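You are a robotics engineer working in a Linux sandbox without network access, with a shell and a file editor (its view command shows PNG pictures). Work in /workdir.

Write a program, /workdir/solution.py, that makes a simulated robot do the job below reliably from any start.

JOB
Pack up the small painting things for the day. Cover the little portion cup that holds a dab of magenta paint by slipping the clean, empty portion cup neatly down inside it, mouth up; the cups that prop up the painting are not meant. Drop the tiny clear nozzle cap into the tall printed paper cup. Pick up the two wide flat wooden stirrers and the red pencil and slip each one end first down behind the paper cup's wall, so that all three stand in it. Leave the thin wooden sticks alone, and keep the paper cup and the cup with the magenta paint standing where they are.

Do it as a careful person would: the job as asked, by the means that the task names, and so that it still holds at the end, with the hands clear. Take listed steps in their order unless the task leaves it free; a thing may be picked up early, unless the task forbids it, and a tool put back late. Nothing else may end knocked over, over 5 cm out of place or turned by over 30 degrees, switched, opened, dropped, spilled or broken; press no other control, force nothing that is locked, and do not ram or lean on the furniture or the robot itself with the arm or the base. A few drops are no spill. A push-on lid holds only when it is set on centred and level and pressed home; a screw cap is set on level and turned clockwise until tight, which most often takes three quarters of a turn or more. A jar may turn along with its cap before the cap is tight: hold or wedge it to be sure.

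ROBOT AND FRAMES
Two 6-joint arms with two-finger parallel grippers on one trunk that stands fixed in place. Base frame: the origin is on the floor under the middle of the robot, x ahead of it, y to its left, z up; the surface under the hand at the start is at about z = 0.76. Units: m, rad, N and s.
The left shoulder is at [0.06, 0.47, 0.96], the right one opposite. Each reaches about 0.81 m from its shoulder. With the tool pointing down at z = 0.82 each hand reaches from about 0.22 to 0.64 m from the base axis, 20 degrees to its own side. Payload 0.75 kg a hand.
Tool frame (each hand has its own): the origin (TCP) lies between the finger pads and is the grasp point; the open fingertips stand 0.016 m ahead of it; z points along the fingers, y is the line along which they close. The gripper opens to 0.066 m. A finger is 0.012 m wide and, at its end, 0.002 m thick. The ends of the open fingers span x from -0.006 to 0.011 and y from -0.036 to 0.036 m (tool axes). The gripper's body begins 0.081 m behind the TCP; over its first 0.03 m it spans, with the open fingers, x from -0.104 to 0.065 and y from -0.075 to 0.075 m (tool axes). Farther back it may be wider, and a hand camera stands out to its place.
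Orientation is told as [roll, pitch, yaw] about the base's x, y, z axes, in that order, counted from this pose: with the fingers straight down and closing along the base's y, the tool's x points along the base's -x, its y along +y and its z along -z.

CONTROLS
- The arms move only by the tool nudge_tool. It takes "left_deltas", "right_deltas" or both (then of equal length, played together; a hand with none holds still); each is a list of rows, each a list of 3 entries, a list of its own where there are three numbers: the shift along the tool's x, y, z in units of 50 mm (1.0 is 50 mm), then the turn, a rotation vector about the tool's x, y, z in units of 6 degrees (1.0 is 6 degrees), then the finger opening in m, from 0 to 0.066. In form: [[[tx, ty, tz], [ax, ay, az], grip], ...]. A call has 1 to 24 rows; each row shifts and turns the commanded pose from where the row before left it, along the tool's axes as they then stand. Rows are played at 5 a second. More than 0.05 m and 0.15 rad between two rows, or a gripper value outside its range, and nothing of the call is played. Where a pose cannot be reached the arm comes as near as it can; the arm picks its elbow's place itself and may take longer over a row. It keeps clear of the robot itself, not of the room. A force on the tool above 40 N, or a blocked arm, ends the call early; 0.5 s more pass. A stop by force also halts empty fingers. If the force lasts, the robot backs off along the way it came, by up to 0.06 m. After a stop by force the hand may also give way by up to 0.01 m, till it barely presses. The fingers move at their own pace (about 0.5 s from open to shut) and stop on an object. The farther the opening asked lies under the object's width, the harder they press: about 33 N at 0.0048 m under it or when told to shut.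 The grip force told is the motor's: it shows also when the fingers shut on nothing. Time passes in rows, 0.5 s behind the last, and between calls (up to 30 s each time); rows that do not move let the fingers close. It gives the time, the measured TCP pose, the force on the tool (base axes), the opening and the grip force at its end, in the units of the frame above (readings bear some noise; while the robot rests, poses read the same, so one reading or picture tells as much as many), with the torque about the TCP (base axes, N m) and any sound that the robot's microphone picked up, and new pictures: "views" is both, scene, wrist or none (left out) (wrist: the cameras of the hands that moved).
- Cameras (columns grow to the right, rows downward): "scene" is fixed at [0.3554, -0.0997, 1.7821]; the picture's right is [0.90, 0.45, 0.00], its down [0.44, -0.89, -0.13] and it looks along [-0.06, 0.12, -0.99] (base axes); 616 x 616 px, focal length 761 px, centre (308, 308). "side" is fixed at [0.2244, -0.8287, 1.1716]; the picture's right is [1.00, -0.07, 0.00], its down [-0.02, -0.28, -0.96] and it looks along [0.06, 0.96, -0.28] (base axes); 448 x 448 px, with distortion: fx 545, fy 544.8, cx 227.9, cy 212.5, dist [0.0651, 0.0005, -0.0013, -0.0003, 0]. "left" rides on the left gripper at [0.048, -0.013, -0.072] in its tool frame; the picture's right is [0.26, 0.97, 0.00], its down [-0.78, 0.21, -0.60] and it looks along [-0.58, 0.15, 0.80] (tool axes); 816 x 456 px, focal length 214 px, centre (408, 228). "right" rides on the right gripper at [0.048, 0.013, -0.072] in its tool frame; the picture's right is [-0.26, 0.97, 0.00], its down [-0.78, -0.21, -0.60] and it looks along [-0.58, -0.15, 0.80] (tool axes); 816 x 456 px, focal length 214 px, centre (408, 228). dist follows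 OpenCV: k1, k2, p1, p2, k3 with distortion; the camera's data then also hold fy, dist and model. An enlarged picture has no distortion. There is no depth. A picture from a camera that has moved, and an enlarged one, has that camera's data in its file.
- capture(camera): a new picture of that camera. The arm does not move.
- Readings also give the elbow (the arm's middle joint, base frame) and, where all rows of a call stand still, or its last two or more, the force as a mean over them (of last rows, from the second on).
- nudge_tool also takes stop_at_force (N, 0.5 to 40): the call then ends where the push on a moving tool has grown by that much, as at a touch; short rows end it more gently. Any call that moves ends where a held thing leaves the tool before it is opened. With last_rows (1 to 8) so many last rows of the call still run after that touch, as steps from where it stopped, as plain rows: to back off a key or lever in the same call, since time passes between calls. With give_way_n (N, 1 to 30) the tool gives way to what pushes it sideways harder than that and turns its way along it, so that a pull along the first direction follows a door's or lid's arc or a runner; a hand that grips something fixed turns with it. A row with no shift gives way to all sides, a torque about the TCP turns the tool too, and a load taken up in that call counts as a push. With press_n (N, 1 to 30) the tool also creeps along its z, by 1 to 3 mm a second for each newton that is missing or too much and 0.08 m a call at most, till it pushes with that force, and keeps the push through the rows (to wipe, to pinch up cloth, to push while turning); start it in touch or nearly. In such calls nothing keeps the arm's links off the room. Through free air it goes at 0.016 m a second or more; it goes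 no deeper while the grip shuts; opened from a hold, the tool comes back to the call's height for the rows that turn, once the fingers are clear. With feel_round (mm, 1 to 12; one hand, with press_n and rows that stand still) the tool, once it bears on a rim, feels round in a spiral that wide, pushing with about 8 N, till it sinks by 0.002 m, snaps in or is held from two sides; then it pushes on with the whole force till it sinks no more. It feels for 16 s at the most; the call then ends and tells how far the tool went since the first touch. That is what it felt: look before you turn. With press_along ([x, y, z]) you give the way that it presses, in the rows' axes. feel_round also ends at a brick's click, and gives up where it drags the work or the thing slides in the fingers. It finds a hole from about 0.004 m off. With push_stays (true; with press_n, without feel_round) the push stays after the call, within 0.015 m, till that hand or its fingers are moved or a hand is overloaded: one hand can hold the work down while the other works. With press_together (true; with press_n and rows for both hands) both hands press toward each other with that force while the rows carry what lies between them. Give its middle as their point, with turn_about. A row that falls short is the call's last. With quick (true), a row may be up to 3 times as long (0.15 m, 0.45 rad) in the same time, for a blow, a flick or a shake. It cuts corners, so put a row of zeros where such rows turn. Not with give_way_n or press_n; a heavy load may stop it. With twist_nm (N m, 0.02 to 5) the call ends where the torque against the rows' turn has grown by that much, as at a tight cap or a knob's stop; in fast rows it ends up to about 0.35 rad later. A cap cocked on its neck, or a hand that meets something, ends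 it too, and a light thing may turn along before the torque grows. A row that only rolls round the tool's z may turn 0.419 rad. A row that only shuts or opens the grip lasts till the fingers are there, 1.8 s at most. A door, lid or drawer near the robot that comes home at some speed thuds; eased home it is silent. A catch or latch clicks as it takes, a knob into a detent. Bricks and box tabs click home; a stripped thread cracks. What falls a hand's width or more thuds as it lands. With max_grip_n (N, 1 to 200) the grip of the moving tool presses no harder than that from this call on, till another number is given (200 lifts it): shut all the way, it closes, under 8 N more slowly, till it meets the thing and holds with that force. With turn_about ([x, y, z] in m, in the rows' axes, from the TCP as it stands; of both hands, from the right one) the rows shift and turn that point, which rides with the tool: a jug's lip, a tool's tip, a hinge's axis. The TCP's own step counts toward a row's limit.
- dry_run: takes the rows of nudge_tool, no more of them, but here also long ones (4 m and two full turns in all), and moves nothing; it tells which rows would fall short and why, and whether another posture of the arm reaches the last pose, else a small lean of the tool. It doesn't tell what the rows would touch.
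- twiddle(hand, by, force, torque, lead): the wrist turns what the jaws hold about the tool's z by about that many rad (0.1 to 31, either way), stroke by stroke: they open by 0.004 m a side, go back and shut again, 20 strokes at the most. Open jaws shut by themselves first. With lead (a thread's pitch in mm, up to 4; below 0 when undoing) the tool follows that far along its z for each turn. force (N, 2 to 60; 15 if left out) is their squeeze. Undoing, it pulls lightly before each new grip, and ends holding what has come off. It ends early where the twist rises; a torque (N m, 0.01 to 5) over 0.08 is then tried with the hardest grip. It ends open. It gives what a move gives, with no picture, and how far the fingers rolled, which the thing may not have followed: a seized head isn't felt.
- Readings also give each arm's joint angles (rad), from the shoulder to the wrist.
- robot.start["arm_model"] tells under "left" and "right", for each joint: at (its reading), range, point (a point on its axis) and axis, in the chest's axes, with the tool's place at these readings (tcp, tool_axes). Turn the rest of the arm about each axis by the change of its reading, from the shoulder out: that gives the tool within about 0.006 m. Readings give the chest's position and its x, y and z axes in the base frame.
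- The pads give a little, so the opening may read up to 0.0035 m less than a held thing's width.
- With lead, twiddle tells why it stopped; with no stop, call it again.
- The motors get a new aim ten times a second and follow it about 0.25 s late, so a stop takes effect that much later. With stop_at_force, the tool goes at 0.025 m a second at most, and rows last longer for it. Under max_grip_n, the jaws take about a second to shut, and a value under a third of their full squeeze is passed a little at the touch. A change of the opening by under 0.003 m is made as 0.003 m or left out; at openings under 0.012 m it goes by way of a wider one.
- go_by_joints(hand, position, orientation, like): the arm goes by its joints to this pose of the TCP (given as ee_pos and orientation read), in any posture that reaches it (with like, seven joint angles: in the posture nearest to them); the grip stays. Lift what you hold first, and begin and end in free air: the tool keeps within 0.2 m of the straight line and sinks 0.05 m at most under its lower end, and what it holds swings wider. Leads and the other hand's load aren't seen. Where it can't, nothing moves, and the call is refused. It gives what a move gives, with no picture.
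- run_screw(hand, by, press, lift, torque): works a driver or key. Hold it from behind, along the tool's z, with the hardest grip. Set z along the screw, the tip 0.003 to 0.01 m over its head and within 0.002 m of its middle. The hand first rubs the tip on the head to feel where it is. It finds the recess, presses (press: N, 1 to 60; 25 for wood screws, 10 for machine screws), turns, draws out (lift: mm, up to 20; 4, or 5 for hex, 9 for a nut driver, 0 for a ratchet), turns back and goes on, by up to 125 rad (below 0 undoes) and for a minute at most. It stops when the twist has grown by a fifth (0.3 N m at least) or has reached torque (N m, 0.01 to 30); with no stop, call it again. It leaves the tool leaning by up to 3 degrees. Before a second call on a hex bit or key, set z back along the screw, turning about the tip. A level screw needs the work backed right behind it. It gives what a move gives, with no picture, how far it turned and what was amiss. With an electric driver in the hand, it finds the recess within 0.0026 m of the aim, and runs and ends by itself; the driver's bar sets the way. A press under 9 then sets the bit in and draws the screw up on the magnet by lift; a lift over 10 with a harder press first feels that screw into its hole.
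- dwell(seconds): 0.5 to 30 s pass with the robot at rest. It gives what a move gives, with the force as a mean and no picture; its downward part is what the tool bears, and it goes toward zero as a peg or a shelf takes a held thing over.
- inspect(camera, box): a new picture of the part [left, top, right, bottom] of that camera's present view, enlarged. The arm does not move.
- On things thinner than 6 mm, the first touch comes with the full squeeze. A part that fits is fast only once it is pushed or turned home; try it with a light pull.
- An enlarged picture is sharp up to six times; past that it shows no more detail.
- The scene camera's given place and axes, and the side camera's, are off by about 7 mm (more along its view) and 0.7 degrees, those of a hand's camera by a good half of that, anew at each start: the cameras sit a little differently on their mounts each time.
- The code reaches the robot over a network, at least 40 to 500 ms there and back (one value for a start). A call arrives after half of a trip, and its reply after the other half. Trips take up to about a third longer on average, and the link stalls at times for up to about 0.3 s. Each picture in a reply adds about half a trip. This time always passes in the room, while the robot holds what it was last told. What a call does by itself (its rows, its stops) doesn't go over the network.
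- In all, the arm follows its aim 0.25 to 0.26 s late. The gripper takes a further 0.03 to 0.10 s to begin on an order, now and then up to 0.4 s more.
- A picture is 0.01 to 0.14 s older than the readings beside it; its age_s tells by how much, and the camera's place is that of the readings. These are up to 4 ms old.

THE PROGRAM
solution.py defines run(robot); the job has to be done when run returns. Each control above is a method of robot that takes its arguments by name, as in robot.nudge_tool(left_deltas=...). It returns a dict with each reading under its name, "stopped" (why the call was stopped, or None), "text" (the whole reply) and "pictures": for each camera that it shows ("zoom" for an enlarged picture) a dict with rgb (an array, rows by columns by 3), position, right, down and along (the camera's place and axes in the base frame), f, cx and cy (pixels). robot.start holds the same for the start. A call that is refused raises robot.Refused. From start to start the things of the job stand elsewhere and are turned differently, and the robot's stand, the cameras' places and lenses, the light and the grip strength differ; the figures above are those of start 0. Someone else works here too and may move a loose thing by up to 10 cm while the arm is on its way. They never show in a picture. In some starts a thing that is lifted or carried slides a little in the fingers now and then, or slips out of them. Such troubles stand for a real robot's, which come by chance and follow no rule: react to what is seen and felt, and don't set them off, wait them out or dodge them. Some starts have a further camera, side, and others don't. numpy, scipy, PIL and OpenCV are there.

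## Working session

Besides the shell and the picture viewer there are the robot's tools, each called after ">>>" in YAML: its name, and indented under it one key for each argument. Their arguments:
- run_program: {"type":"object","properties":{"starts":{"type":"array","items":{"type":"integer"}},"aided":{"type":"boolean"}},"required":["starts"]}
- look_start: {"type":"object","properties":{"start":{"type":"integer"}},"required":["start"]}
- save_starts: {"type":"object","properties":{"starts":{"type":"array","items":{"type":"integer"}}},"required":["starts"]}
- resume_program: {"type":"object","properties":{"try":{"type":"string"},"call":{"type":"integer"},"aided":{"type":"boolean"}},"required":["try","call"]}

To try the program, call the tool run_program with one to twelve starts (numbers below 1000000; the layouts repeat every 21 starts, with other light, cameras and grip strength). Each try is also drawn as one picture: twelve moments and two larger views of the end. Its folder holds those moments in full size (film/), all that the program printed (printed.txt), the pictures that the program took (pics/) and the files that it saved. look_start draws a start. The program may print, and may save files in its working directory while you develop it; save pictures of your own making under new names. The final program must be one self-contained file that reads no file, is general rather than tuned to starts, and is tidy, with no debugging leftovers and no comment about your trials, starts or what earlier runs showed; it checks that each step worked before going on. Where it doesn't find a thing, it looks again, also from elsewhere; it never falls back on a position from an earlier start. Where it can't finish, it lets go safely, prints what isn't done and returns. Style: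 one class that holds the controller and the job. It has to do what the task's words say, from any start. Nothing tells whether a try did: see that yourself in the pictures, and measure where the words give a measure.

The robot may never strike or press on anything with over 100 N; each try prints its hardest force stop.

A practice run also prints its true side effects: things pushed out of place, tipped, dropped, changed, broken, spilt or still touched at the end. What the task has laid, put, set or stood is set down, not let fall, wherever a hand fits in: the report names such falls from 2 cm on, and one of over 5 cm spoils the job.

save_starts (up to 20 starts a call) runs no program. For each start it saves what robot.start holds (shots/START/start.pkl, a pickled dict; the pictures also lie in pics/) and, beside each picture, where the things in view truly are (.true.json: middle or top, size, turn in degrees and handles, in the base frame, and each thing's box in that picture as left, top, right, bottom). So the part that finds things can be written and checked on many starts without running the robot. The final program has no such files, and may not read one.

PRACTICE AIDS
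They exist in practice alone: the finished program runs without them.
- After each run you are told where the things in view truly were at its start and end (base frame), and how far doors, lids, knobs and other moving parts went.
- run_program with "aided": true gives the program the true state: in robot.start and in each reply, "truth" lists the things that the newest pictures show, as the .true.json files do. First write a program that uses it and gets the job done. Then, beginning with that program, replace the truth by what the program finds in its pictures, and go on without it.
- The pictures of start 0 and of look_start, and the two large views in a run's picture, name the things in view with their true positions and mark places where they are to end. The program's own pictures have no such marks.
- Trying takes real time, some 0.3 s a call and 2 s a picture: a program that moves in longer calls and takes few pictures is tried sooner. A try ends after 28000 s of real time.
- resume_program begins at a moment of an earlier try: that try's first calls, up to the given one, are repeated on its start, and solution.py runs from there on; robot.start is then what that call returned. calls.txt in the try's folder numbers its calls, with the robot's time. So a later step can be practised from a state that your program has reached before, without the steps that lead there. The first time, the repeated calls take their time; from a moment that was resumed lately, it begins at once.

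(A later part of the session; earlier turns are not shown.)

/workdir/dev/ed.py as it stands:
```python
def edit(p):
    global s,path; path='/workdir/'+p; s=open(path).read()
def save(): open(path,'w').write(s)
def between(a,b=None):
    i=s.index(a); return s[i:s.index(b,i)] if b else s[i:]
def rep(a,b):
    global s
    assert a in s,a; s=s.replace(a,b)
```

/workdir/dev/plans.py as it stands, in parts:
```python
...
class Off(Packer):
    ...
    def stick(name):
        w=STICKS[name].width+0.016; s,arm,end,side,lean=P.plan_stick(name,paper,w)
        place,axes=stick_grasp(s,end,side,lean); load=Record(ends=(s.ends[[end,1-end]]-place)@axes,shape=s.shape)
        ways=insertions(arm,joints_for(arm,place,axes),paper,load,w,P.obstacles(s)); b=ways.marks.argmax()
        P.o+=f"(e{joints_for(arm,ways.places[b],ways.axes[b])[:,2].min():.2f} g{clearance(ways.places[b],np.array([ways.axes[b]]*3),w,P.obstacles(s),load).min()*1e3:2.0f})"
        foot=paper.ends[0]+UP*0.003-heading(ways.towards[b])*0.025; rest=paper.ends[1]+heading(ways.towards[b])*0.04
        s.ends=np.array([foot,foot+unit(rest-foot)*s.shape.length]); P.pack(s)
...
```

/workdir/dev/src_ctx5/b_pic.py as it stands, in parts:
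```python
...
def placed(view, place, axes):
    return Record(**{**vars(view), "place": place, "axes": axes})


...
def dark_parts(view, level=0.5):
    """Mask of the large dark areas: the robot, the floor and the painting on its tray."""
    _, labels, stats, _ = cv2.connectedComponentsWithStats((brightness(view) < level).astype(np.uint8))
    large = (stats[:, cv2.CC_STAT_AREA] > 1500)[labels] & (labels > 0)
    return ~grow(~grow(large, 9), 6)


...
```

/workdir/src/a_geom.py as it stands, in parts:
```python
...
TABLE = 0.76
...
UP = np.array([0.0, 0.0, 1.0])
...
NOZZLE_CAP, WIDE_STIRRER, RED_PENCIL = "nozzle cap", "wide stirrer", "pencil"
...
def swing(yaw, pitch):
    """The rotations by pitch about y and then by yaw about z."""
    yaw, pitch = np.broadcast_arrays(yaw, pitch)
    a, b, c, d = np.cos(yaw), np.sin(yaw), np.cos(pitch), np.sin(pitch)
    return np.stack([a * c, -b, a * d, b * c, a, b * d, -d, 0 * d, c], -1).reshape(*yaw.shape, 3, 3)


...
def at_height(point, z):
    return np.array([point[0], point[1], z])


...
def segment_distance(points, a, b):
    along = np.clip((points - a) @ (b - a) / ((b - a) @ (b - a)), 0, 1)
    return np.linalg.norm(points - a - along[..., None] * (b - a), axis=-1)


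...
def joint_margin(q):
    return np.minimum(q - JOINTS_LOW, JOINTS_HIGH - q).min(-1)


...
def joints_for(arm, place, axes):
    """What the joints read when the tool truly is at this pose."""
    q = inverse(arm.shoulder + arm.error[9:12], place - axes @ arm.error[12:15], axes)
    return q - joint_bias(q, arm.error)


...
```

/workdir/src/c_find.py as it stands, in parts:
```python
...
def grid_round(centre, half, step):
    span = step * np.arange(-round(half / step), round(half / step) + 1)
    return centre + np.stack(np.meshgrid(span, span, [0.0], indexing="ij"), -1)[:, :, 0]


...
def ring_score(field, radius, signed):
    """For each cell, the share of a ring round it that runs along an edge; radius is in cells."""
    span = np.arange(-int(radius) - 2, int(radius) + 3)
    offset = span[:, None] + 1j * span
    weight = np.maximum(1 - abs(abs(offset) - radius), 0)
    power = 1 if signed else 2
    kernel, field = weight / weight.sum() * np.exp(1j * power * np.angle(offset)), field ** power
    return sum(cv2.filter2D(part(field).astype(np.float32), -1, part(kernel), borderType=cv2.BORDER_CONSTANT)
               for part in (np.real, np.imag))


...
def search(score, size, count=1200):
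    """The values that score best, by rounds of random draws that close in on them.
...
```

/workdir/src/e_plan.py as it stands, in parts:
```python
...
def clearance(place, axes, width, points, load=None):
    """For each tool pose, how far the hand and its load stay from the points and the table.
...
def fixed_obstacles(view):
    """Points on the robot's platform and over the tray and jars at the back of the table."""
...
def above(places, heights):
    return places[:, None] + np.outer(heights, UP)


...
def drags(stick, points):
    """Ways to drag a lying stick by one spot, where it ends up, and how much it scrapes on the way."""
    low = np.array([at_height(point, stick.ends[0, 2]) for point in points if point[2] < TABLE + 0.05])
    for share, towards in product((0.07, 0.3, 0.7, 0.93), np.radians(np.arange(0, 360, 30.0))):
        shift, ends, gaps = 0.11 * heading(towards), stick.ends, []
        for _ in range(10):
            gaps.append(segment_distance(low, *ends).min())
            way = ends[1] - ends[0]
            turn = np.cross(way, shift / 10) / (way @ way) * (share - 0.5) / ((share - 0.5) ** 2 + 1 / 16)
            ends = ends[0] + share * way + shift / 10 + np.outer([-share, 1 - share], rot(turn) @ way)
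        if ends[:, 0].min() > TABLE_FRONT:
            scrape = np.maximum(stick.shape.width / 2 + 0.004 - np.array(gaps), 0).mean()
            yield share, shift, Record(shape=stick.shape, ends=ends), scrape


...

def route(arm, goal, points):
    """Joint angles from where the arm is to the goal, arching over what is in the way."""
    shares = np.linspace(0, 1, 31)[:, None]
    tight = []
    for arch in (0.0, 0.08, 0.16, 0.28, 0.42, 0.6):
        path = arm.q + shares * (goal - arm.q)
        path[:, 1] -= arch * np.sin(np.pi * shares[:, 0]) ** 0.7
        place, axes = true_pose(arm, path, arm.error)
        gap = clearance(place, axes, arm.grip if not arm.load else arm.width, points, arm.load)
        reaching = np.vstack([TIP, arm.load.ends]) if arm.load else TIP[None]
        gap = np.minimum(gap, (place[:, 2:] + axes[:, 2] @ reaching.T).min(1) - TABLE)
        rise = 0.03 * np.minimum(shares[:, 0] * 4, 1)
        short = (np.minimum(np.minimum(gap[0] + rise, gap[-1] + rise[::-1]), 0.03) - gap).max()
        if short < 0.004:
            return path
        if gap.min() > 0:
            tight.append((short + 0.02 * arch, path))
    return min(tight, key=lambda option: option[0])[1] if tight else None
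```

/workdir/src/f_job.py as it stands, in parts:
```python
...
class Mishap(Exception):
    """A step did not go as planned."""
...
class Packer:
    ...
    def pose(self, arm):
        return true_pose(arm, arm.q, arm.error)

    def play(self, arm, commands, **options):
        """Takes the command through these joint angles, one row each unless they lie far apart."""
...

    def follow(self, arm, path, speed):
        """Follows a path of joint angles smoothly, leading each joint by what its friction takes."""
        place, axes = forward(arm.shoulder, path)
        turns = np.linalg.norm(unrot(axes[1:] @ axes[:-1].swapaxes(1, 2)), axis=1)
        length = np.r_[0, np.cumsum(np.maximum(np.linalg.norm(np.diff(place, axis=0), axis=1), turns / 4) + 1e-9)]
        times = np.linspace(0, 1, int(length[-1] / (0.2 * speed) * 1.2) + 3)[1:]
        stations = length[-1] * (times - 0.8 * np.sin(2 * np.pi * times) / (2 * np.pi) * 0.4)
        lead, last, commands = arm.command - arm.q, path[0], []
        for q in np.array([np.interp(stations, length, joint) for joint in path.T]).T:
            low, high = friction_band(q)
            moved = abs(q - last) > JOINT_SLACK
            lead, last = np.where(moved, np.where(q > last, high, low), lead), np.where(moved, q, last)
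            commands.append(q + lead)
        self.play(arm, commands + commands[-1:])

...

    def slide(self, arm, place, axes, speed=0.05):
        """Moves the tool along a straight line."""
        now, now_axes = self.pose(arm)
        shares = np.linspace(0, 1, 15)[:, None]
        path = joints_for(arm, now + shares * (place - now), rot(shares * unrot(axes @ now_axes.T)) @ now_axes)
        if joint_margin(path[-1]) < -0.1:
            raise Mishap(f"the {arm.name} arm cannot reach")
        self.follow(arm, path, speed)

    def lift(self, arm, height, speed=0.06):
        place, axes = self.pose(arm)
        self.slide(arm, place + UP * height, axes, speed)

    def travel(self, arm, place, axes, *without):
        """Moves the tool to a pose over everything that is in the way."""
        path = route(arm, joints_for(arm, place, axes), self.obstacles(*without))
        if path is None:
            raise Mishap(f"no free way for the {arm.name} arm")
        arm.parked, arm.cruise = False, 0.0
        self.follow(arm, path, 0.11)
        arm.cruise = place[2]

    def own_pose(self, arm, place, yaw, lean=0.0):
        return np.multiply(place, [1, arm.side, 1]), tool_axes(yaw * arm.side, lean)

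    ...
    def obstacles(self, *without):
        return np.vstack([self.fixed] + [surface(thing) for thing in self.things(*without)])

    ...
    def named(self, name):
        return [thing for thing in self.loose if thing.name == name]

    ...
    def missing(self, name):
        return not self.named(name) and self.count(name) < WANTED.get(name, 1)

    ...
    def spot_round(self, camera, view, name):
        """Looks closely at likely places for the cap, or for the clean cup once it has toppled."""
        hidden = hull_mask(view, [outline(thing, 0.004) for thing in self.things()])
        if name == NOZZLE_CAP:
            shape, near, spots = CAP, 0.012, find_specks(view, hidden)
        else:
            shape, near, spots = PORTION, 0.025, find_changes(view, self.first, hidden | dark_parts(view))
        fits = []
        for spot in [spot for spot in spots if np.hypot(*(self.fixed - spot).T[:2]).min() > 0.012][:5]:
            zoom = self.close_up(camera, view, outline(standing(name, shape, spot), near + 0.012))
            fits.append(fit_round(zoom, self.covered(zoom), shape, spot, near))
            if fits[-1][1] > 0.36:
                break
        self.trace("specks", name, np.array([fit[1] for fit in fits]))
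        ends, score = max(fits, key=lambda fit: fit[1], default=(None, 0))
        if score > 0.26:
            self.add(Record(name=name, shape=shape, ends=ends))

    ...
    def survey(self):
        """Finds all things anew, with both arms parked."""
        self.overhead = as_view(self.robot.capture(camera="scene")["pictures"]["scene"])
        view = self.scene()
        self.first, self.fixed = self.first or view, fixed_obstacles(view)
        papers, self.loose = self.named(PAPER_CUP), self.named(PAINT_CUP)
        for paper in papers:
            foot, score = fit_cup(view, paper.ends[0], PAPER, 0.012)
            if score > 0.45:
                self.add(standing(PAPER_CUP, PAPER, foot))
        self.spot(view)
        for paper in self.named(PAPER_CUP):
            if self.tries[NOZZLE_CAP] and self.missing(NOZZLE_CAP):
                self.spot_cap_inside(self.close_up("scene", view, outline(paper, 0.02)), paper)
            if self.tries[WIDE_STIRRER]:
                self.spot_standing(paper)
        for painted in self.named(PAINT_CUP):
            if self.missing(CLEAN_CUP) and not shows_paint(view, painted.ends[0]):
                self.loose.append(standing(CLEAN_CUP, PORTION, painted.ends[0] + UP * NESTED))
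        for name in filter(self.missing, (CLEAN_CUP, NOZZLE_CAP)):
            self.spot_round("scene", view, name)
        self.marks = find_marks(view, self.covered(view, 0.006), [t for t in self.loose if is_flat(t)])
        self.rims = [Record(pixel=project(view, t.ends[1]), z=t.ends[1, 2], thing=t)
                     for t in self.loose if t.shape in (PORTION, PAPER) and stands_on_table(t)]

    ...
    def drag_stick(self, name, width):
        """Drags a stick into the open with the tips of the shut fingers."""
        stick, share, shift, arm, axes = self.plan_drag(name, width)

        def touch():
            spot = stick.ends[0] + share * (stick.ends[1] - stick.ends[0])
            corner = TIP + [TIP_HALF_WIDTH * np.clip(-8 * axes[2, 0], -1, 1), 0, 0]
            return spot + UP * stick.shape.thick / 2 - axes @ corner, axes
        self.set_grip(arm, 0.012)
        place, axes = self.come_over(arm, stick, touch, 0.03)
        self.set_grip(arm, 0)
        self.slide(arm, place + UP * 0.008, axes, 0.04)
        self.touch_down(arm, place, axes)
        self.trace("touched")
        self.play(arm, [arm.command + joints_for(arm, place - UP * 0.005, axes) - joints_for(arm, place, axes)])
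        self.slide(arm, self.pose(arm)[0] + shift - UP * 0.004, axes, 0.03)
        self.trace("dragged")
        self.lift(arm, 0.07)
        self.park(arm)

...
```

View /workdir/dev/v.png

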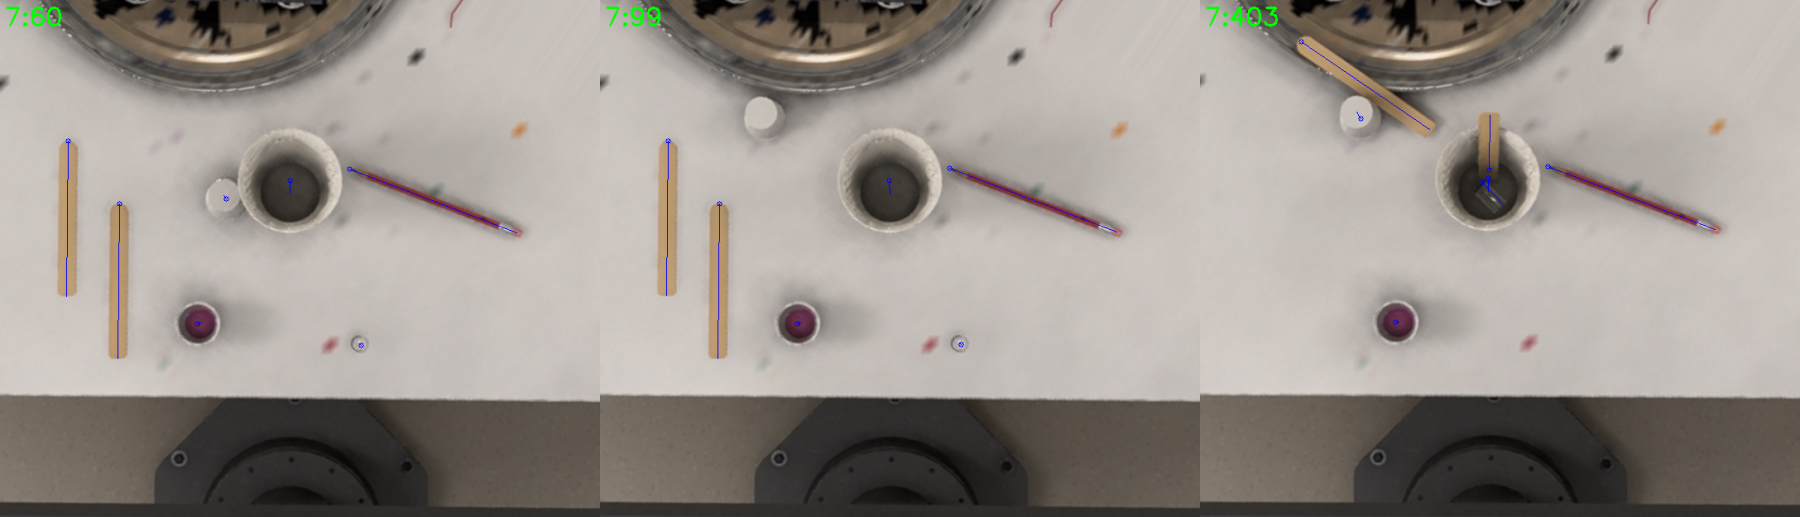

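```bash
cd /workdir; python3 - <<'E'
import glob,re,numpy as np
out=[]
for d in sorted(glob.glob('/workdir/runs/01[5-8]_*')):
    S=[l for l in open(d+'/out.txt') if ' survey ' in l]
    p=[np.array(list(map(int,re.search(r'er cup\[\s*(-?\d+)\s+(-?\d+)',l).groups()))) for l in S[1:]]
    out.append(int(np.linalg.norm(p[-1]-p[0])))
print(out)
E
cat > dev/e1.py <<'E'
exec(open('/workdir/dev/ed.py').read())
edit('src/e_plan.py')
rep('''    low = np.array([at_height(point, stick.ends[0, 2]) for point in points if point[2] < TABLE + 0.05])
    for share, towards in product((0.07, 0.3, 0.7, 0.93),''','''    room = stick.shape.width / 2 + 0.004
    low = np.array([at_height(point, stick.ends[0, 2]) for point in points if point[2] < TABLE + 0.05])
    low = low[segment_distance(low, *stick.ends) > room]
    for share, towards in product((0.1, 0.3, 0.7, 0.9),''')
rep('''            scrape = np.maximum(stick.shape.width / 2 + 0.004 - np.array(gaps), 0).mean()
            yield share, shift, Record(shape=stick.shape, ends=ends), scrape
''','''            yield share, shift, Record(shape=stick.shape, ends=ends), np.maximum(room - np.array(gaps), 0).mean()
''')
rep('''def route(''','''def headroom(arm, place, axes, points):
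    """How far the tool has to rise straight up from this pose before it has room to swing."""
    heights = np.arange(0, 0.13, 0.02)
    places = above(place[None], heights)[0]
    gaps = clearance(places, np.tile(axes, (len(heights), 1, 1)), span(arm), points, arm.load)
    fit = (joint_margin(joints_for(arm, places, axes)) > 0) & (gaps > gaps[0] - 0.004)
    return heights[(np.minimum(gaps, 0.025) * np.cumprod(fit)).argmax()]


def span(arm):
    return arm.width if arm.load else arm.grip


def route(''')
rep('arm.grip if not arm.load else arm.width, points','span(arm), points')
save()
edit('src/c_find.py')
rep('''    span = step * np.arange(-round(half / step), round(half / step) + 1)
    return centre + np.stack(np.meshgrid(span, span,''','''    steps = step * np.arange(-round(half / step), round(half / step) + 1)
    return centre + np.stack(np.meshgrid(steps, steps,''')
rep('''    span = np.arange(-int(radius) - 2, int(radius) + 3)
    offset = span[:, None] + 1j * span''','''    steps = np.arange(-int(radius) - 2, int(radius) + 3)
    offset = steps[:, None] + 1j * steps''')
save()
edit('src/f_job.py')
rep(between('        path = route(arm, joints_for(arm, place, axes), self.obstacles(*without))','    def own_pose'),'''        points = self.obstacles()
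        rise, descent = headroom(arm, *self.pose(arm), points), headroom(arm, place, axes, points)
        arm.parked, arm.cruise = False, 0.0
        if rise:
            self.lift(arm, rise)
        path = route(arm, joints_for(arm, place + UP * descent, axes), points)
        if path is None:
            raise Mishap(f"no free way for the {arm.name} arm")
        self.follow(arm, path, 0.11)
        if descent:
            self.slide(arm, place, axes)
        arm.cruise = place[2]

''')
rep('def travel(self, arm, place, axes, *without):','def travel(self, arm, place, axes):')
rep('def follow(self, arm, path, speed):','def follow(self, arm, path, speed, **options):')
rep('self.play(arm, commands + commands[-1:])','self.play(arm, commands + commands[-1:], **options)')
rep('def slide(self, arm, place, axes, speed=0.05):','def slide(self, arm, place, axes, speed=0.05, **options):')
rep('        self.follow(arm, path, speed)\n','        self.follow(arm, path, speed, **options)\n')
rep('''        self.play(arm, [arm.command + joints_for(arm, place - UP * 0.005, axes) - joints_for(arm, place, axes)])
        self.slide(arm, self.pose(arm)[0] + shift - UP * 0.004, axes, 0.03)
''','''        pressing = dict(press_n=5, press_along=(-UP @ axes).tolist())
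        self.play(arm, [arm.command] * 5, **pressing)
        self.slide(arm, self.pose(arm)[0] + shift, axes, 0.03, **pressing)
''')
rep('''        self.first, self.fixed = self.first or view, fixed_obstacles(view)
''','''        self.first = placed(self.first or view, view.place, view.axes)
        self.fixed = fixed_obstacles(self.first)
''')
rep('hidden | dark_parts(view))\n        fits','hidden | dark_parts(self.first))\n        fits')
rep('''            if self.tries[NOZZLE_CAP] and self.missing(NOZZLE_CAP):
''','''            if self.tries[NOZZLE_CAP] and not self.named(NOZZLE_CAP):
''')
save()
E
grep -n "self.travel(" src/f_job.py | grep -v "axes)$" ; python3 dev/e1.py; grep -n "span" src/*.py
```

```text
[2, 1, 6, 4, 2, 1, 3, 2, 2, 2, 8, 1, 1, 10, 1, 1, 1, 1, 1, 2, 4, 1, 1, 2, 2, 3, 1]
328:                    self.travel(arm, *self.own_pose(arm, *viewpoint))
342:            self.travel(arm, *pose)
387:                self.travel(arm, *self.own_pose(arm, *viewpoint))
src/e_plan.py:196:    gaps = clearance(places, np.tile(axes, (len(heights), 1, 1)), span(arm), points, arm.load)
src/e_plan.py:201:def span(arm):
src/e_plan.py:213:        gap = clearance(place, axes, span(arm), points, arm.load)
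```

```bash
cd /workdir; ls; ls dev src; cat dev/build.sh; wc -l src/*.py
```

```text
__pycache__
dev
pics
runs
shots
solution.py
src
start0
dev:
base.py
build.sh
cal0.pkl
cal14.pkl
cal3.pkl
cal4.pkl
cupdata
cups.py
e1.py
e2.py
e3.py
e4.py
ed.py
ev.sh
fumble.py
hooks.py
inhand.py
kin0.py
lib.py
m0.png
m12.png
m18.png
m6.png
mkcup.py
mont.py
picks.py
plans.py
rep.py
settles.py
show.py
slips.py
src_ctx4
src_ctx5
src_v1
state.py
summ.py
surv.py
t1.py
t10.py
t11.py
t12.py
t13.py
t14.py
t15.py
t16.py
t17.py
t18.py
t19.py
t2.py
t20.py
t21.py
t22.py
t23.py
t24.py
t25.py
t26.py
t27.py
t28.py
t29.py
t3.py
t30.py
t31.py
t32.py
t33.py
t34.py
t35.py
t36.py
t4.py
t5.py
t6.py
t7.py
t8.py
t9.py
tl.py
traces.py
v.png
v2.png
vis0.py
zooms.py

src:
a_geom.py
b_pic.py
c_find.py
d_cal.py
e_plan.py
f_job.py
#!/bin/bash
cd /workdir; cat src/*.py "$@" > solution.py; python3 -m py_compile solution.py && wc -l solution.py
  234 src/a_geom.py
   81 src/b_pic.py
  338 src/c_find.py
  188 src/d_cal.py
  224 src/e_plan.py
  789 src/f_job.py
 1854 total
```

```bash
cd /workdir; cat src/f_job.py | sed -n 1,420p
```

```text
# ---------------------------------------------------------------------------- the job

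# Poses of the left hand, as place, yaw and lean; the right hand's are their mirror images.
PARKED = (0.25, 0.42, 1.05), -1.35, -0.4
VIEWPOINTS = [((0.27, 0.24, 0.98), -0.3), ((0.28, 0.06, 0.97), 0.2), ((0.37, 0.06, 0.98), -1.0),
              ((0.46, 0.16, 0.97), -2.0), ((0.38, 0.30, 0.96), -1.3)]
CUP_HOLD = TIP - [0, 0, 0.012]              # where a held cup's rim lies, tool frame
CAP_HOLD = TIP - [0, 0, 0.008]              # where a held cap's middle lies
WANTED = {CLEAN_CUP: 1, NOZZLE_CAP: 1, WIDE_STIRRER: 2, RED_PENCIL: 1}     # in the job's order
STICKS = {WIDE_STIRRER: STIRRER, RED_PENCIL: PENCIL}
ATTEMPTS = 6
JOINT_SLACK = np.array([0.001, 0.0015, 0.002, 0.003, 0.003, 0.006])


class Mishap(Exception):
    """A step did not go as planned."""


def tool_reading(reply, name):
    return np.array(reply[name + "_ee_pos"]), Rotation.from_euler("xyz", reply[name + "_orientation"]).as_matrix() @ DOWN


class Packer:
    """The controller of both arms and the job itself."""

    def __init__(self, robot):
        self.robot = robot
        self.arms = [self.new_arm("left", 1), self.new_arm("right", -1)]
        self.note(robot.start)
        self.error = np.zeros(len(SCENE_DOUBT) + 2 * len(ARM_DOUBT))
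        self.sightings = []
        self.overhead = as_view(robot.start["pictures"]["scene"])
        self.first = self.fixed = self.marks = self.rims = None
        self.loose = []                     # the things that stand or lie on the table
        self.packed = []                    # those that are where they belong
        self.vacant = []                    # spots where a close look found nothing
        self.tries = Counter()

    def new_arm(self, name, side):
        start = self.robot.start
        place, axes = tool_reading(start, name)
        view = as_view(start["pictures"][name])
        shoulder = np.round(np.add(start["chest position"], start["arm_model"][name]["point"][1]), 3)
        return Record(name=name, side=side, shoulder=shoulder, view=view, camera_axes=axes.T @ view.axes,
                      tip_in_camera=(place + axes @ TIP - view.place) @ view.axes,
                      error=np.zeros(len(ARM_DOUBT)), grip=OPEN, load=None, command=None, parked=False, cruise=0.0,
                      setbacks=[])

    # ---- moving

    def note(self, reply):
        for arm in self.arms:
            arm.q = inverse(arm.shoulder, *tool_reading(reply, arm.name))
            arm.width = reply[arm.name + "_width"]

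    def pose(self, arm):
        return true_pose(arm, arm.q, arm.error)

    def play(self, arm, commands, **options):
        """Takes the command through these joint angles, one row each unless they lie far apart."""
        rows = []
        for command in commands:
            (a, a_axes), (b, b_axes) = forward(arm.shoulder, arm.command), forward(arm.shoulder, command)
            count = int(max(np.linalg.norm(b - a) / 0.042, np.linalg.norm(unrot(a_axes.T @ b_axes)) / 0.13)) + 1
            for q in np.linspace(arm.command, command, count + 1)[1:]:
                b, b_axes = forward(arm.shoulder, q)
                rows.append([((b - a) @ a_axes / 0.05).tolist(),
                             (unrot(a_axes.T @ b_axes) / np.radians(6)).tolist(), arm.grip])
                a, a_axes = b, b_axes
            arm.command = command
        for part in np.array_split(np.arange(len(rows)), (len(rows) + 23) // 24):
            reply = self.robot.nudge_tool(**{arm.name + "_deltas": [rows[i] for i in part]}, **options)
            self.note(reply)
            if reply["stopped"] or "out of reach" in reply["text"]:
                arm.command = arm.q
                raise Mishap(f"the {arm.name} arm stopped: {reply['stopped'] or 'out of reach'}")

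    def follow(self, arm, path, speed, **options):
        """Follows a path of joint angles smoothly, leading each joint by what its friction takes."""
        place, axes = forward(arm.shoulder, path)
        turns = np.linalg.norm(unrot(axes[1:] @ axes[:-1].swapaxes(1, 2)), axis=1)
        length = np.r_[0, np.cumsum(np.maximum(np.linalg.norm(np.diff(place, axis=0), axis=1), turns / 4) + 1e-9)]
        times = np.linspace(0, 1, int(length[-1] / (0.2 * speed) * 1.2) + 3)[1:]
        stations = length[-1] * (times - 0.8 * np.sin(2 * np.pi * times) / (2 * np.pi) * 0.4)
        lead, last, commands = arm.command - arm.q, path[0], []
        for q in np.array([np.interp(stations, length, joint) for joint in path.T]).T:
            low, high = friction_band(q)
            moved = abs(q - last) > JOINT_SLACK
            lead, last = np.where(moved, np.where(q > last, high, low), lead), np.where(moved, q, last)
            commands.append(q + lead)
        self.play(arm, commands + commands[-1:], **options)

    def settle(self, arm, place, axes, slack, upright=0.6):
        """Works the joints through their friction until the tool is at the pose.

        upright is the weight of a miss in height.
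        """
        goal, weights = joints_for(arm, place, axes), np.array([1, 1, upright, 0.08, 0.08, 0.08])
        low, high = friction_band(goal)
        for _ in range(5):
            now, now_axes = self.pose(arm)
            lead = arm.command - arm.q
            turns = correction(arm.q, goal, lead > (low + high) / 2, weights)
            if np.linalg.norm(weights * np.r_[place - now, unrot(now_axes.T @ axes)]) < slack or not turns.any():
                break
            spare = 0.12 * (high - low)
            lead = np.where(turns > 0, np.maximum(lead, high - spare), np.minimum(lead, low + spare))
            lead = np.clip(lead, low - 0.02, high + 0.02)
            self.play(arm, [np.where(turns != 0, arm.q + turns + lead, arm.command)] * 2)

    def slide(self, arm, place, axes, speed=0.05, **options):
        """Moves the tool along a straight line."""
        now, now_axes = self.pose(arm)
        shares = np.linspace(0, 1, 15)[:, None]
        path = joints_for(arm, now + shares * (place - now), rot(shares * unrot(axes @ now_axes.T)) @ now_axes)
        if joint_margin(path[-1]) < -0.1:
            raise Mishap(f"the {arm.name} arm cannot reach")
        self.follow(arm, path, speed, **options)

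    def lift(self, arm, height, speed=0.06):
        place, axes = self.pose(arm)
        self.slide(arm, place + UP * height, axes, speed)

    def travel(self, arm, place, axes):
        """Moves the tool to a pose over everything that is in the way."""
        points = self.obstacles()
        rise, descent = headroom(arm, *self.pose(arm), points), headroom(arm, place, axes, points)
        arm.parked, arm.cruise = False, 0.0
        if rise:
            self.lift(arm, rise)
        path = route(arm, joints_for(arm, place + UP * descent, axes), points)
        if path is None:
            raise Mishap(f"no free way for the {arm.name} arm")
        self.follow(arm, path, 0.11)
        if descent:
            self.slide(arm, place, axes)
        arm.cruise = place[2]

    def own_pose(self, arm, place, yaw, lean=0.0):
        return np.multiply(place, [1, arm.side, 1]), tool_axes(yaw * arm.side, lean)

    def park(self, arm):
        """Takes the arm out of the overhead picture, and makes its command known exactly."""
        place, axes = self.own_pose(arm, *PARKED)
        arm.grip = OPEN
        if arm.command is not None:
            self.travel(arm, place, axes)
        self.note(self.robot.go_by_joints(hand=arm.name, position=place.tolist(),
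                                          orientation=[0.0, PARKED[2], PARKED[1] * arm.side]))
        arm.command, arm.parked = inverse(arm.shoulder, place, axes), True

    def set_grip(self, arm, width, **options):
        arm.grip = float(np.clip(width, 0, OPEN))
        self.play(arm, [arm.command] * (1 if width else 3), **options)

    def take(self, arm, thing, ends, force):
        """Shuts the fingers on a thing; the ends are those of its axis."""
        self.set_grip(arm, 0, max_grip_n=force)
        if not 2 * min(radii(thing.shape)) - 0.0055 < arm.width < thing.shape.width + 0.004:
            raise Mishap(f"the fingers missed the {thing.name}")
        place, axes = self.pose(arm)
        ends = (ends - place) @ axes
        ends[:, 1] = 0
        arm.load = Record(thing=thing, shape=thing.shape, ends=ends, size=arm.width, origin=(place, axes))

    def holds(self, arm):
        return arm.load is not None and arm.width > arm.load.size - 0.004

    def check_load(self, arm):
        if not self.holds(arm):
            raise Mishap(f"the {arm.load.thing.name} slipped out")

    def let_go(self, arm, gap):
        self.set_grip(arm, arm.width + 2 * gap)
        arm.load = None

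    def withdraw(self, arm):
        """Backs the hand out of whatever it was doing, puts back what it holds, and parks it."""
        arm.setbacks += [self.pose(arm)] + ([arm.load.origin] if arm.load else [])
        if not self.holds(arm):
            self.let_go(arm, 0.006)
        self.lift(arm, max(arm.cruise - self.pose(arm)[0][2], 0.0), 0.04)
        if self.holds(arm):
            place, axes = arm.load.origin
            self.travel(arm, place + UP * 0.07, axes)
            self.slide(arm, place + UP * 0.003, axes, 0.03)
            self.let_go(arm, 0.006)
            self.lift(arm, 0.07)
        self.park(arm)

    # ---- seeing

    def things(self, *without):
        held = [arm.load.thing for arm in self.arms if arm.load]
        return [t for t in self.loose + self.packed if not any(t is other for other in (*without, *held))]

    def obstacles(self, *without):
        return np.vstack([self.fixed] + [surface(thing) for thing in self.things(*without)])

    def scene(self):
        return shifted(self.overhead, self.error[:len(SCENE_DOUBT)])

    def hand_view(self, arm, picture=None):
        return placed(as_view(picture) if picture else arm.view, *camera_pose(arm, arm.q, arm.error))

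    def close_up(self, camera, view, points):
        """An enlarged picture of the part of a camera's view that shows these points."""
        size = np.array(view.rgb.shape[1::-1])
        pixels = np.clip(project(view, points), 0, size)
        half = size / 2 * np.clip((np.ptp(pixels, axis=0) / size).max(), 1 / 6, 1)
        middle = np.clip((pixels.min(0) + pixels.max(0)) / 2, half, size - half)
        box = np.round(np.r_[middle - half, middle + half]).astype(int).tolist()
        return placed(as_view(self.robot.inspect(camera=camera, box=box)["pictures"]["zoom"]), view.place, view.axes)

    def covered(self, view, pad=0.003):
        """Mask of what the things cover in a picture, but for sticks that lie flat."""
        return hull_mask(view, [outline(thing, pad) for thing in self.things() if not is_flat(thing)])

    def add(self, thing):
        """Notes a thing that a picture shows, unless it is known already."""
        middle = thing.ends.mean(0)
        if not any(level_gap(middle, other.ends.mean(0)) < 0.02 and other.shape is thing.shape or
                   level_gap(middle, other.ends[0]) < PAPER.foot and other.shape is PAPER for other in self.things()):
            self.loose.append(thing)

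    def named(self, name):
        return [thing for thing in self.loose if thing.name == name]

    def count(self, name):
        return sum(thing.name == name for thing in self.packed)

    def forget(self, name):
        self.loose, self.packed = ([t for t in things if t.name != name] for things in (self.loose, self.packed))

    def pack(self, *things):
        self.loose = [thing for thing in self.loose if not any(thing is other for other in things)]
        self.packed += things

    def missing(self, name):
        return not self.named(name) and self.count(name) < WANTED.get(name, 1)

    def spot(self, view):
        """Notes the standing cups and the lying sticks that a picture shows."""
        for foot in [] if self.named(PAPER_CUP) else find_cups(view, PAPER)[:1]:
            self.add(standing(PAPER_CUP, PAPER, fit_cup(view, foot, PAPER, 0.004)[0]))
        for foot in find_cups(view, PORTION):
            foot, score = fit_cup(view, foot, PORTION, 0.003)
            if score > 0.85:
                name = PAINT_CUP if shows_paint(view, foot) and not self.count(PAINT_CUP) else CLEAN_CUP
                if name == PAINT_CUP:
                    self.forget(name)
                self.add(standing(name, PORTION, foot))
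        hidden = self.covered(view)
        for name, shape in STICKS.items():
            for ends in find_sticks(view, hidden, shape):
                ends, score = fit_stick(view, hidden, shape, ends, 0.008)
                if score > 0.3:
                    self.add(Record(name=name, shape=shape, ends=ends))

    def spot_round(self, camera, view, name):
        """Looks closely at likely places for the cap, or for the clean cup once it has toppled."""
        hidden = hull_mask(view, [outline(thing, 0.004) for thing in self.things()])
        if name == NOZZLE_CAP:
            shape, near, spots = CAP, 0.012, find_specks(view, hidden)
        else:
            shape, near, spots = PORTION, 0.025, find_changes(view, self.first, hidden | dark_parts(self.first))
        fits = []
        for spot in [spot for spot in spots if np.hypot(*(self.fixed - spot).T[:2]).min() > 0.012][:5]:
            zoom = self.close_up(camera, view, outline(standing(name, shape, spot), near + 0.012))
            fits.append(fit_round(zoom, self.covered(zoom), shape, spot, near))
            if fits[-1][1] > 0.36:
                break
        self.trace("specks", name, np.array([fit[1] for fit in fits]))
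        ends, score = max(fits, key=lambda fit: fit[1], default=(None, 0))
        if score > 0.26:
            self.add(Record(name=name, shape=shape, ends=ends))

    def spot_cap_inside(self, view, paper):
        hidden = ~hull_mask(view, [circle(paper.ends[1], PAPER.mouth - 0.003)])
        hidden |= grow(stick_colour(view, STIRRER) + stick_colour(view, PENCIL) > 0.7, 4)
        ends, score = fit_round(view, hidden, CAP, paper.ends[0] + UP * PAPER.floor, PAPER.foot - CAP.foot)
        self.trace("inside", score, (ends - paper.ends[0]) * 1000)
        if score > 0.25:
            self.forget(NOZZLE_CAP)
            self.pack(Record(name=NOZZLE_CAP, shape=CAP, ends=ends))

    def views_of(self, points, *without):
        """Enlarged pictures of these points from above and from the hands."""
        return [self.close_up("scene", self.scene(), points)] + [
            self.close_up(arm.name, self.hand_view(arm), points) for arm in self.arms if all(arm is not o for o in without)]

    def spot_standing(self, paper):
        """Notes how the sticks stand in the paper cup; two stirrers may rest face to face as one."""
        views = self.views_of(np.vstack([outline(paper, 0.01), circle(paper.ends[1] + UP * 0.06, 0.08)]))
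        for name, shape in STICKS.items():
            most = WANTED[name] - len(self.named(name))
            found = find_standing(views, paper, shape, self.count(name), most)
            found += found[-1:] * (min(self.count(name), most) - len(found))
            self.packed = [thing for thing in self.packed if thing.name != name]
            self.packed += [Record(name=name, shape=shape, ends=ends) for ends in found]

    def survey(self):
        """Finds all things anew, with both arms parked."""
        self.overhead = as_view(self.robot.capture(camera="scene")["pictures"]["scene"])
        view = self.scene()
        self.first = placed(self.first or view, view.place, view.axes)
        self.fixed = fixed_obstacles(self.first)
        papers, self.loose = self.named(PAPER_CUP), self.named(PAINT_CUP)
        for paper in papers:
            foot, score = fit_cup(view, paper.ends[0], PAPER, 0.012)
            if score > 0.45:
                self.add(standing(PAPER_CUP, PAPER, foot))
        self.spot(view)
        for paper in self.named(PAPER_CUP):
            if self.tries[NOZZLE_CAP] and not self.named(NOZZLE_CAP):
                self.spot_cap_inside(self.close_up("scene", view, outline(paper, 0.02)), paper)
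            if self.tries[WIDE_STIRRER]:
                self.spot_standing(paper)
        for painted in self.named(PAINT_CUP):
            if self.missing(CLEAN_CUP) and not shows_paint(view, painted.ends[0]):
                self.loose.append(standing(CLEAN_CUP, PORTION, painted.ends[0] + UP * NESTED))
        for name in filter(self.missing, (CLEAN_CUP, NOZZLE_CAP)):
            self.spot_round("scene", view, name)
        self.marks = find_marks(view, self.covered(view, 0.006), [t for t in self.loose if is_flat(t)])
        self.rims = [Record(pixel=project(view, t.ends[1]), z=t.ends[1, 2], thing=t)
                     for t in self.loose if t.shape in (PORTION, PAPER) and stands_on_table(t)]

    def look_for(self, name):
        """If the overhead picture showed no thing of this name, looks for it with the hands."""
        for arm in self.arms:
            for paper in self.named(PAPER_CUP) if name == NOZZLE_CAP and self.missing(name) else []:
                self.peer_into(arm, paper)
            for viewpoint in VIEWPOINTS:
                if self.missing(name):
                    self.travel(arm, *self.own_pose(arm, *viewpoint))
                    view = self.hand_view(arm, self.robot.capture(camera=arm.name)["pictures"][arm.name])
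                    self.spot(view)
                    if name == NOZZLE_CAP:
                        self.spot_round(arm.name, view, name)
                    if any(level_gap(t.ends.mean(0), spot) < 0.02 for t in self.named(name) for spot in self.vacant):
                        self.loose = [thing for thing in self.loose if thing.name != name]
            if not arm.parked:
                self.park(arm)

    def peer_into(self, arm, paper):
        """Looks for the cap on the paper cup's floor, if this hand can get over it."""
        pose = lookout(arm, paper.ends[1] + UP * 0.13, self.obstacles())
        if pose:
            self.travel(arm, *pose)
            self.spot_cap_inside(self.close_up(arm.name, self.hand_view(arm), outline(paper, 0.005)), paper)

    def find(self, name):
        if name not in WANTED:
            self.look_for(name)
        if not self.named(name):
            raise Mishap(f"no {name} is to be seen")
        return self.named(name)[0]

    def sight(self, arm, q, view, rough=False):
        """Notes where a hand camera's picture shows the marks and the cups' rims."""
        view = placed(view, *camera_pose(arm, q, arm.error))
        hidden = dark_parts(view) | self.covered(view)
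        if rough:
            view = align_roughly(view, hidden, self.marks)
        marks, pixels = match_marks(view, hidden, self.marks, 5)
        pixels = list(pixels)
        for rim in self.rims:
            top = cast(self.scene(), rim.pixel, rim.z)
            if in_picture(view, project(view, top), 20):
                foot, score = fit_cup(view, at_height(top, TABLE), rim.thing.shape, 0.007)
                if score > (0.8 if rim.thing.shape is PORTION else 0.6):
                    marks.append(rim)
                    pixels.append(project(view, at_height(foot, rim.z)))
        if len(marks) >= (5 if rough else 2):
            self.sightings.append(sighting(arm, q, view, marks, np.array(pixels)))

    def learn(self):
        self.error, misses = adjust(self.arms, self.overhead, self.sightings, self.error)
        for arm, error in zip(self.arms, self.error[len(SCENE_DOUBT):].reshape(2, -1)):
            arm.error = error
        return misses

    def take_bearings(self, arm):
        view = as_view(self.robot.capture(camera=arm.name)["pictures"][arm.name])
        self.sight(arm, arm.q, view)
        self.learn()

    def calibrate(self):
        """Finds out how the arms and the overhead camera truly stand."""
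        shots = []
        for arm in self.arms:
            fingers = []
            for viewpoint in VIEWPOINTS:
                self.travel(arm, *self.own_pose(arm, *viewpoint))
                shots.append((arm, arm.q, as_view(self.robot.capture(camera=arm.name)["pictures"][arm.name])))
                place, axes = self.pose(arm)
                around = place + (TIP + np.array(list(product([-0.02, 0.03], [-0.05, 0.05], [0])))) @ axes.T
                fingers.append(self.close_up(arm.name, self.hand_view(arm), around))
            arm.tip_in_camera = tip_in_camera(arm, fingers, arm.width)
            self.park(arm)
        for rough in (True, False):
            self.sightings = []
            for shot in shots:
                self.sight(*shot, rough)
            self.learn()
            if rough:
                self.survey()

    def find_again(self, view, thing, near):
        """Measures a thing in an enlarged picture, and checks that it is still where it was."""
        if is_flat(thing):
            ends, score = fit_stick(view, dark_parts(view, 0.3) | self.covered(view), thing.shape, thing.ends, near)
            least = 0.25
        elif stands_on_table(thing) and thing.shape is not CAP:
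            foot, score = fit_cup(view, thing.ends[0], thing.shape, near)
            ends, least = thing.ends + foot - thing.ends[0], 0.65 if thing.shape is PORTION else 0.3
        else:
            spread = [near / 2, near / 2] + ([0.004, 0.2, 0.2, 0] if is_stacked(thing) else [0.0005, 0.005, 0.005, 0.08])
            scorer = outline_scorer(view, hull_mask(view, []), thing.shape, thing.ends[1])
            (ends, score), least = fit_pose(scorer, thing.ends, np.eye(3), spread), 0.2
```

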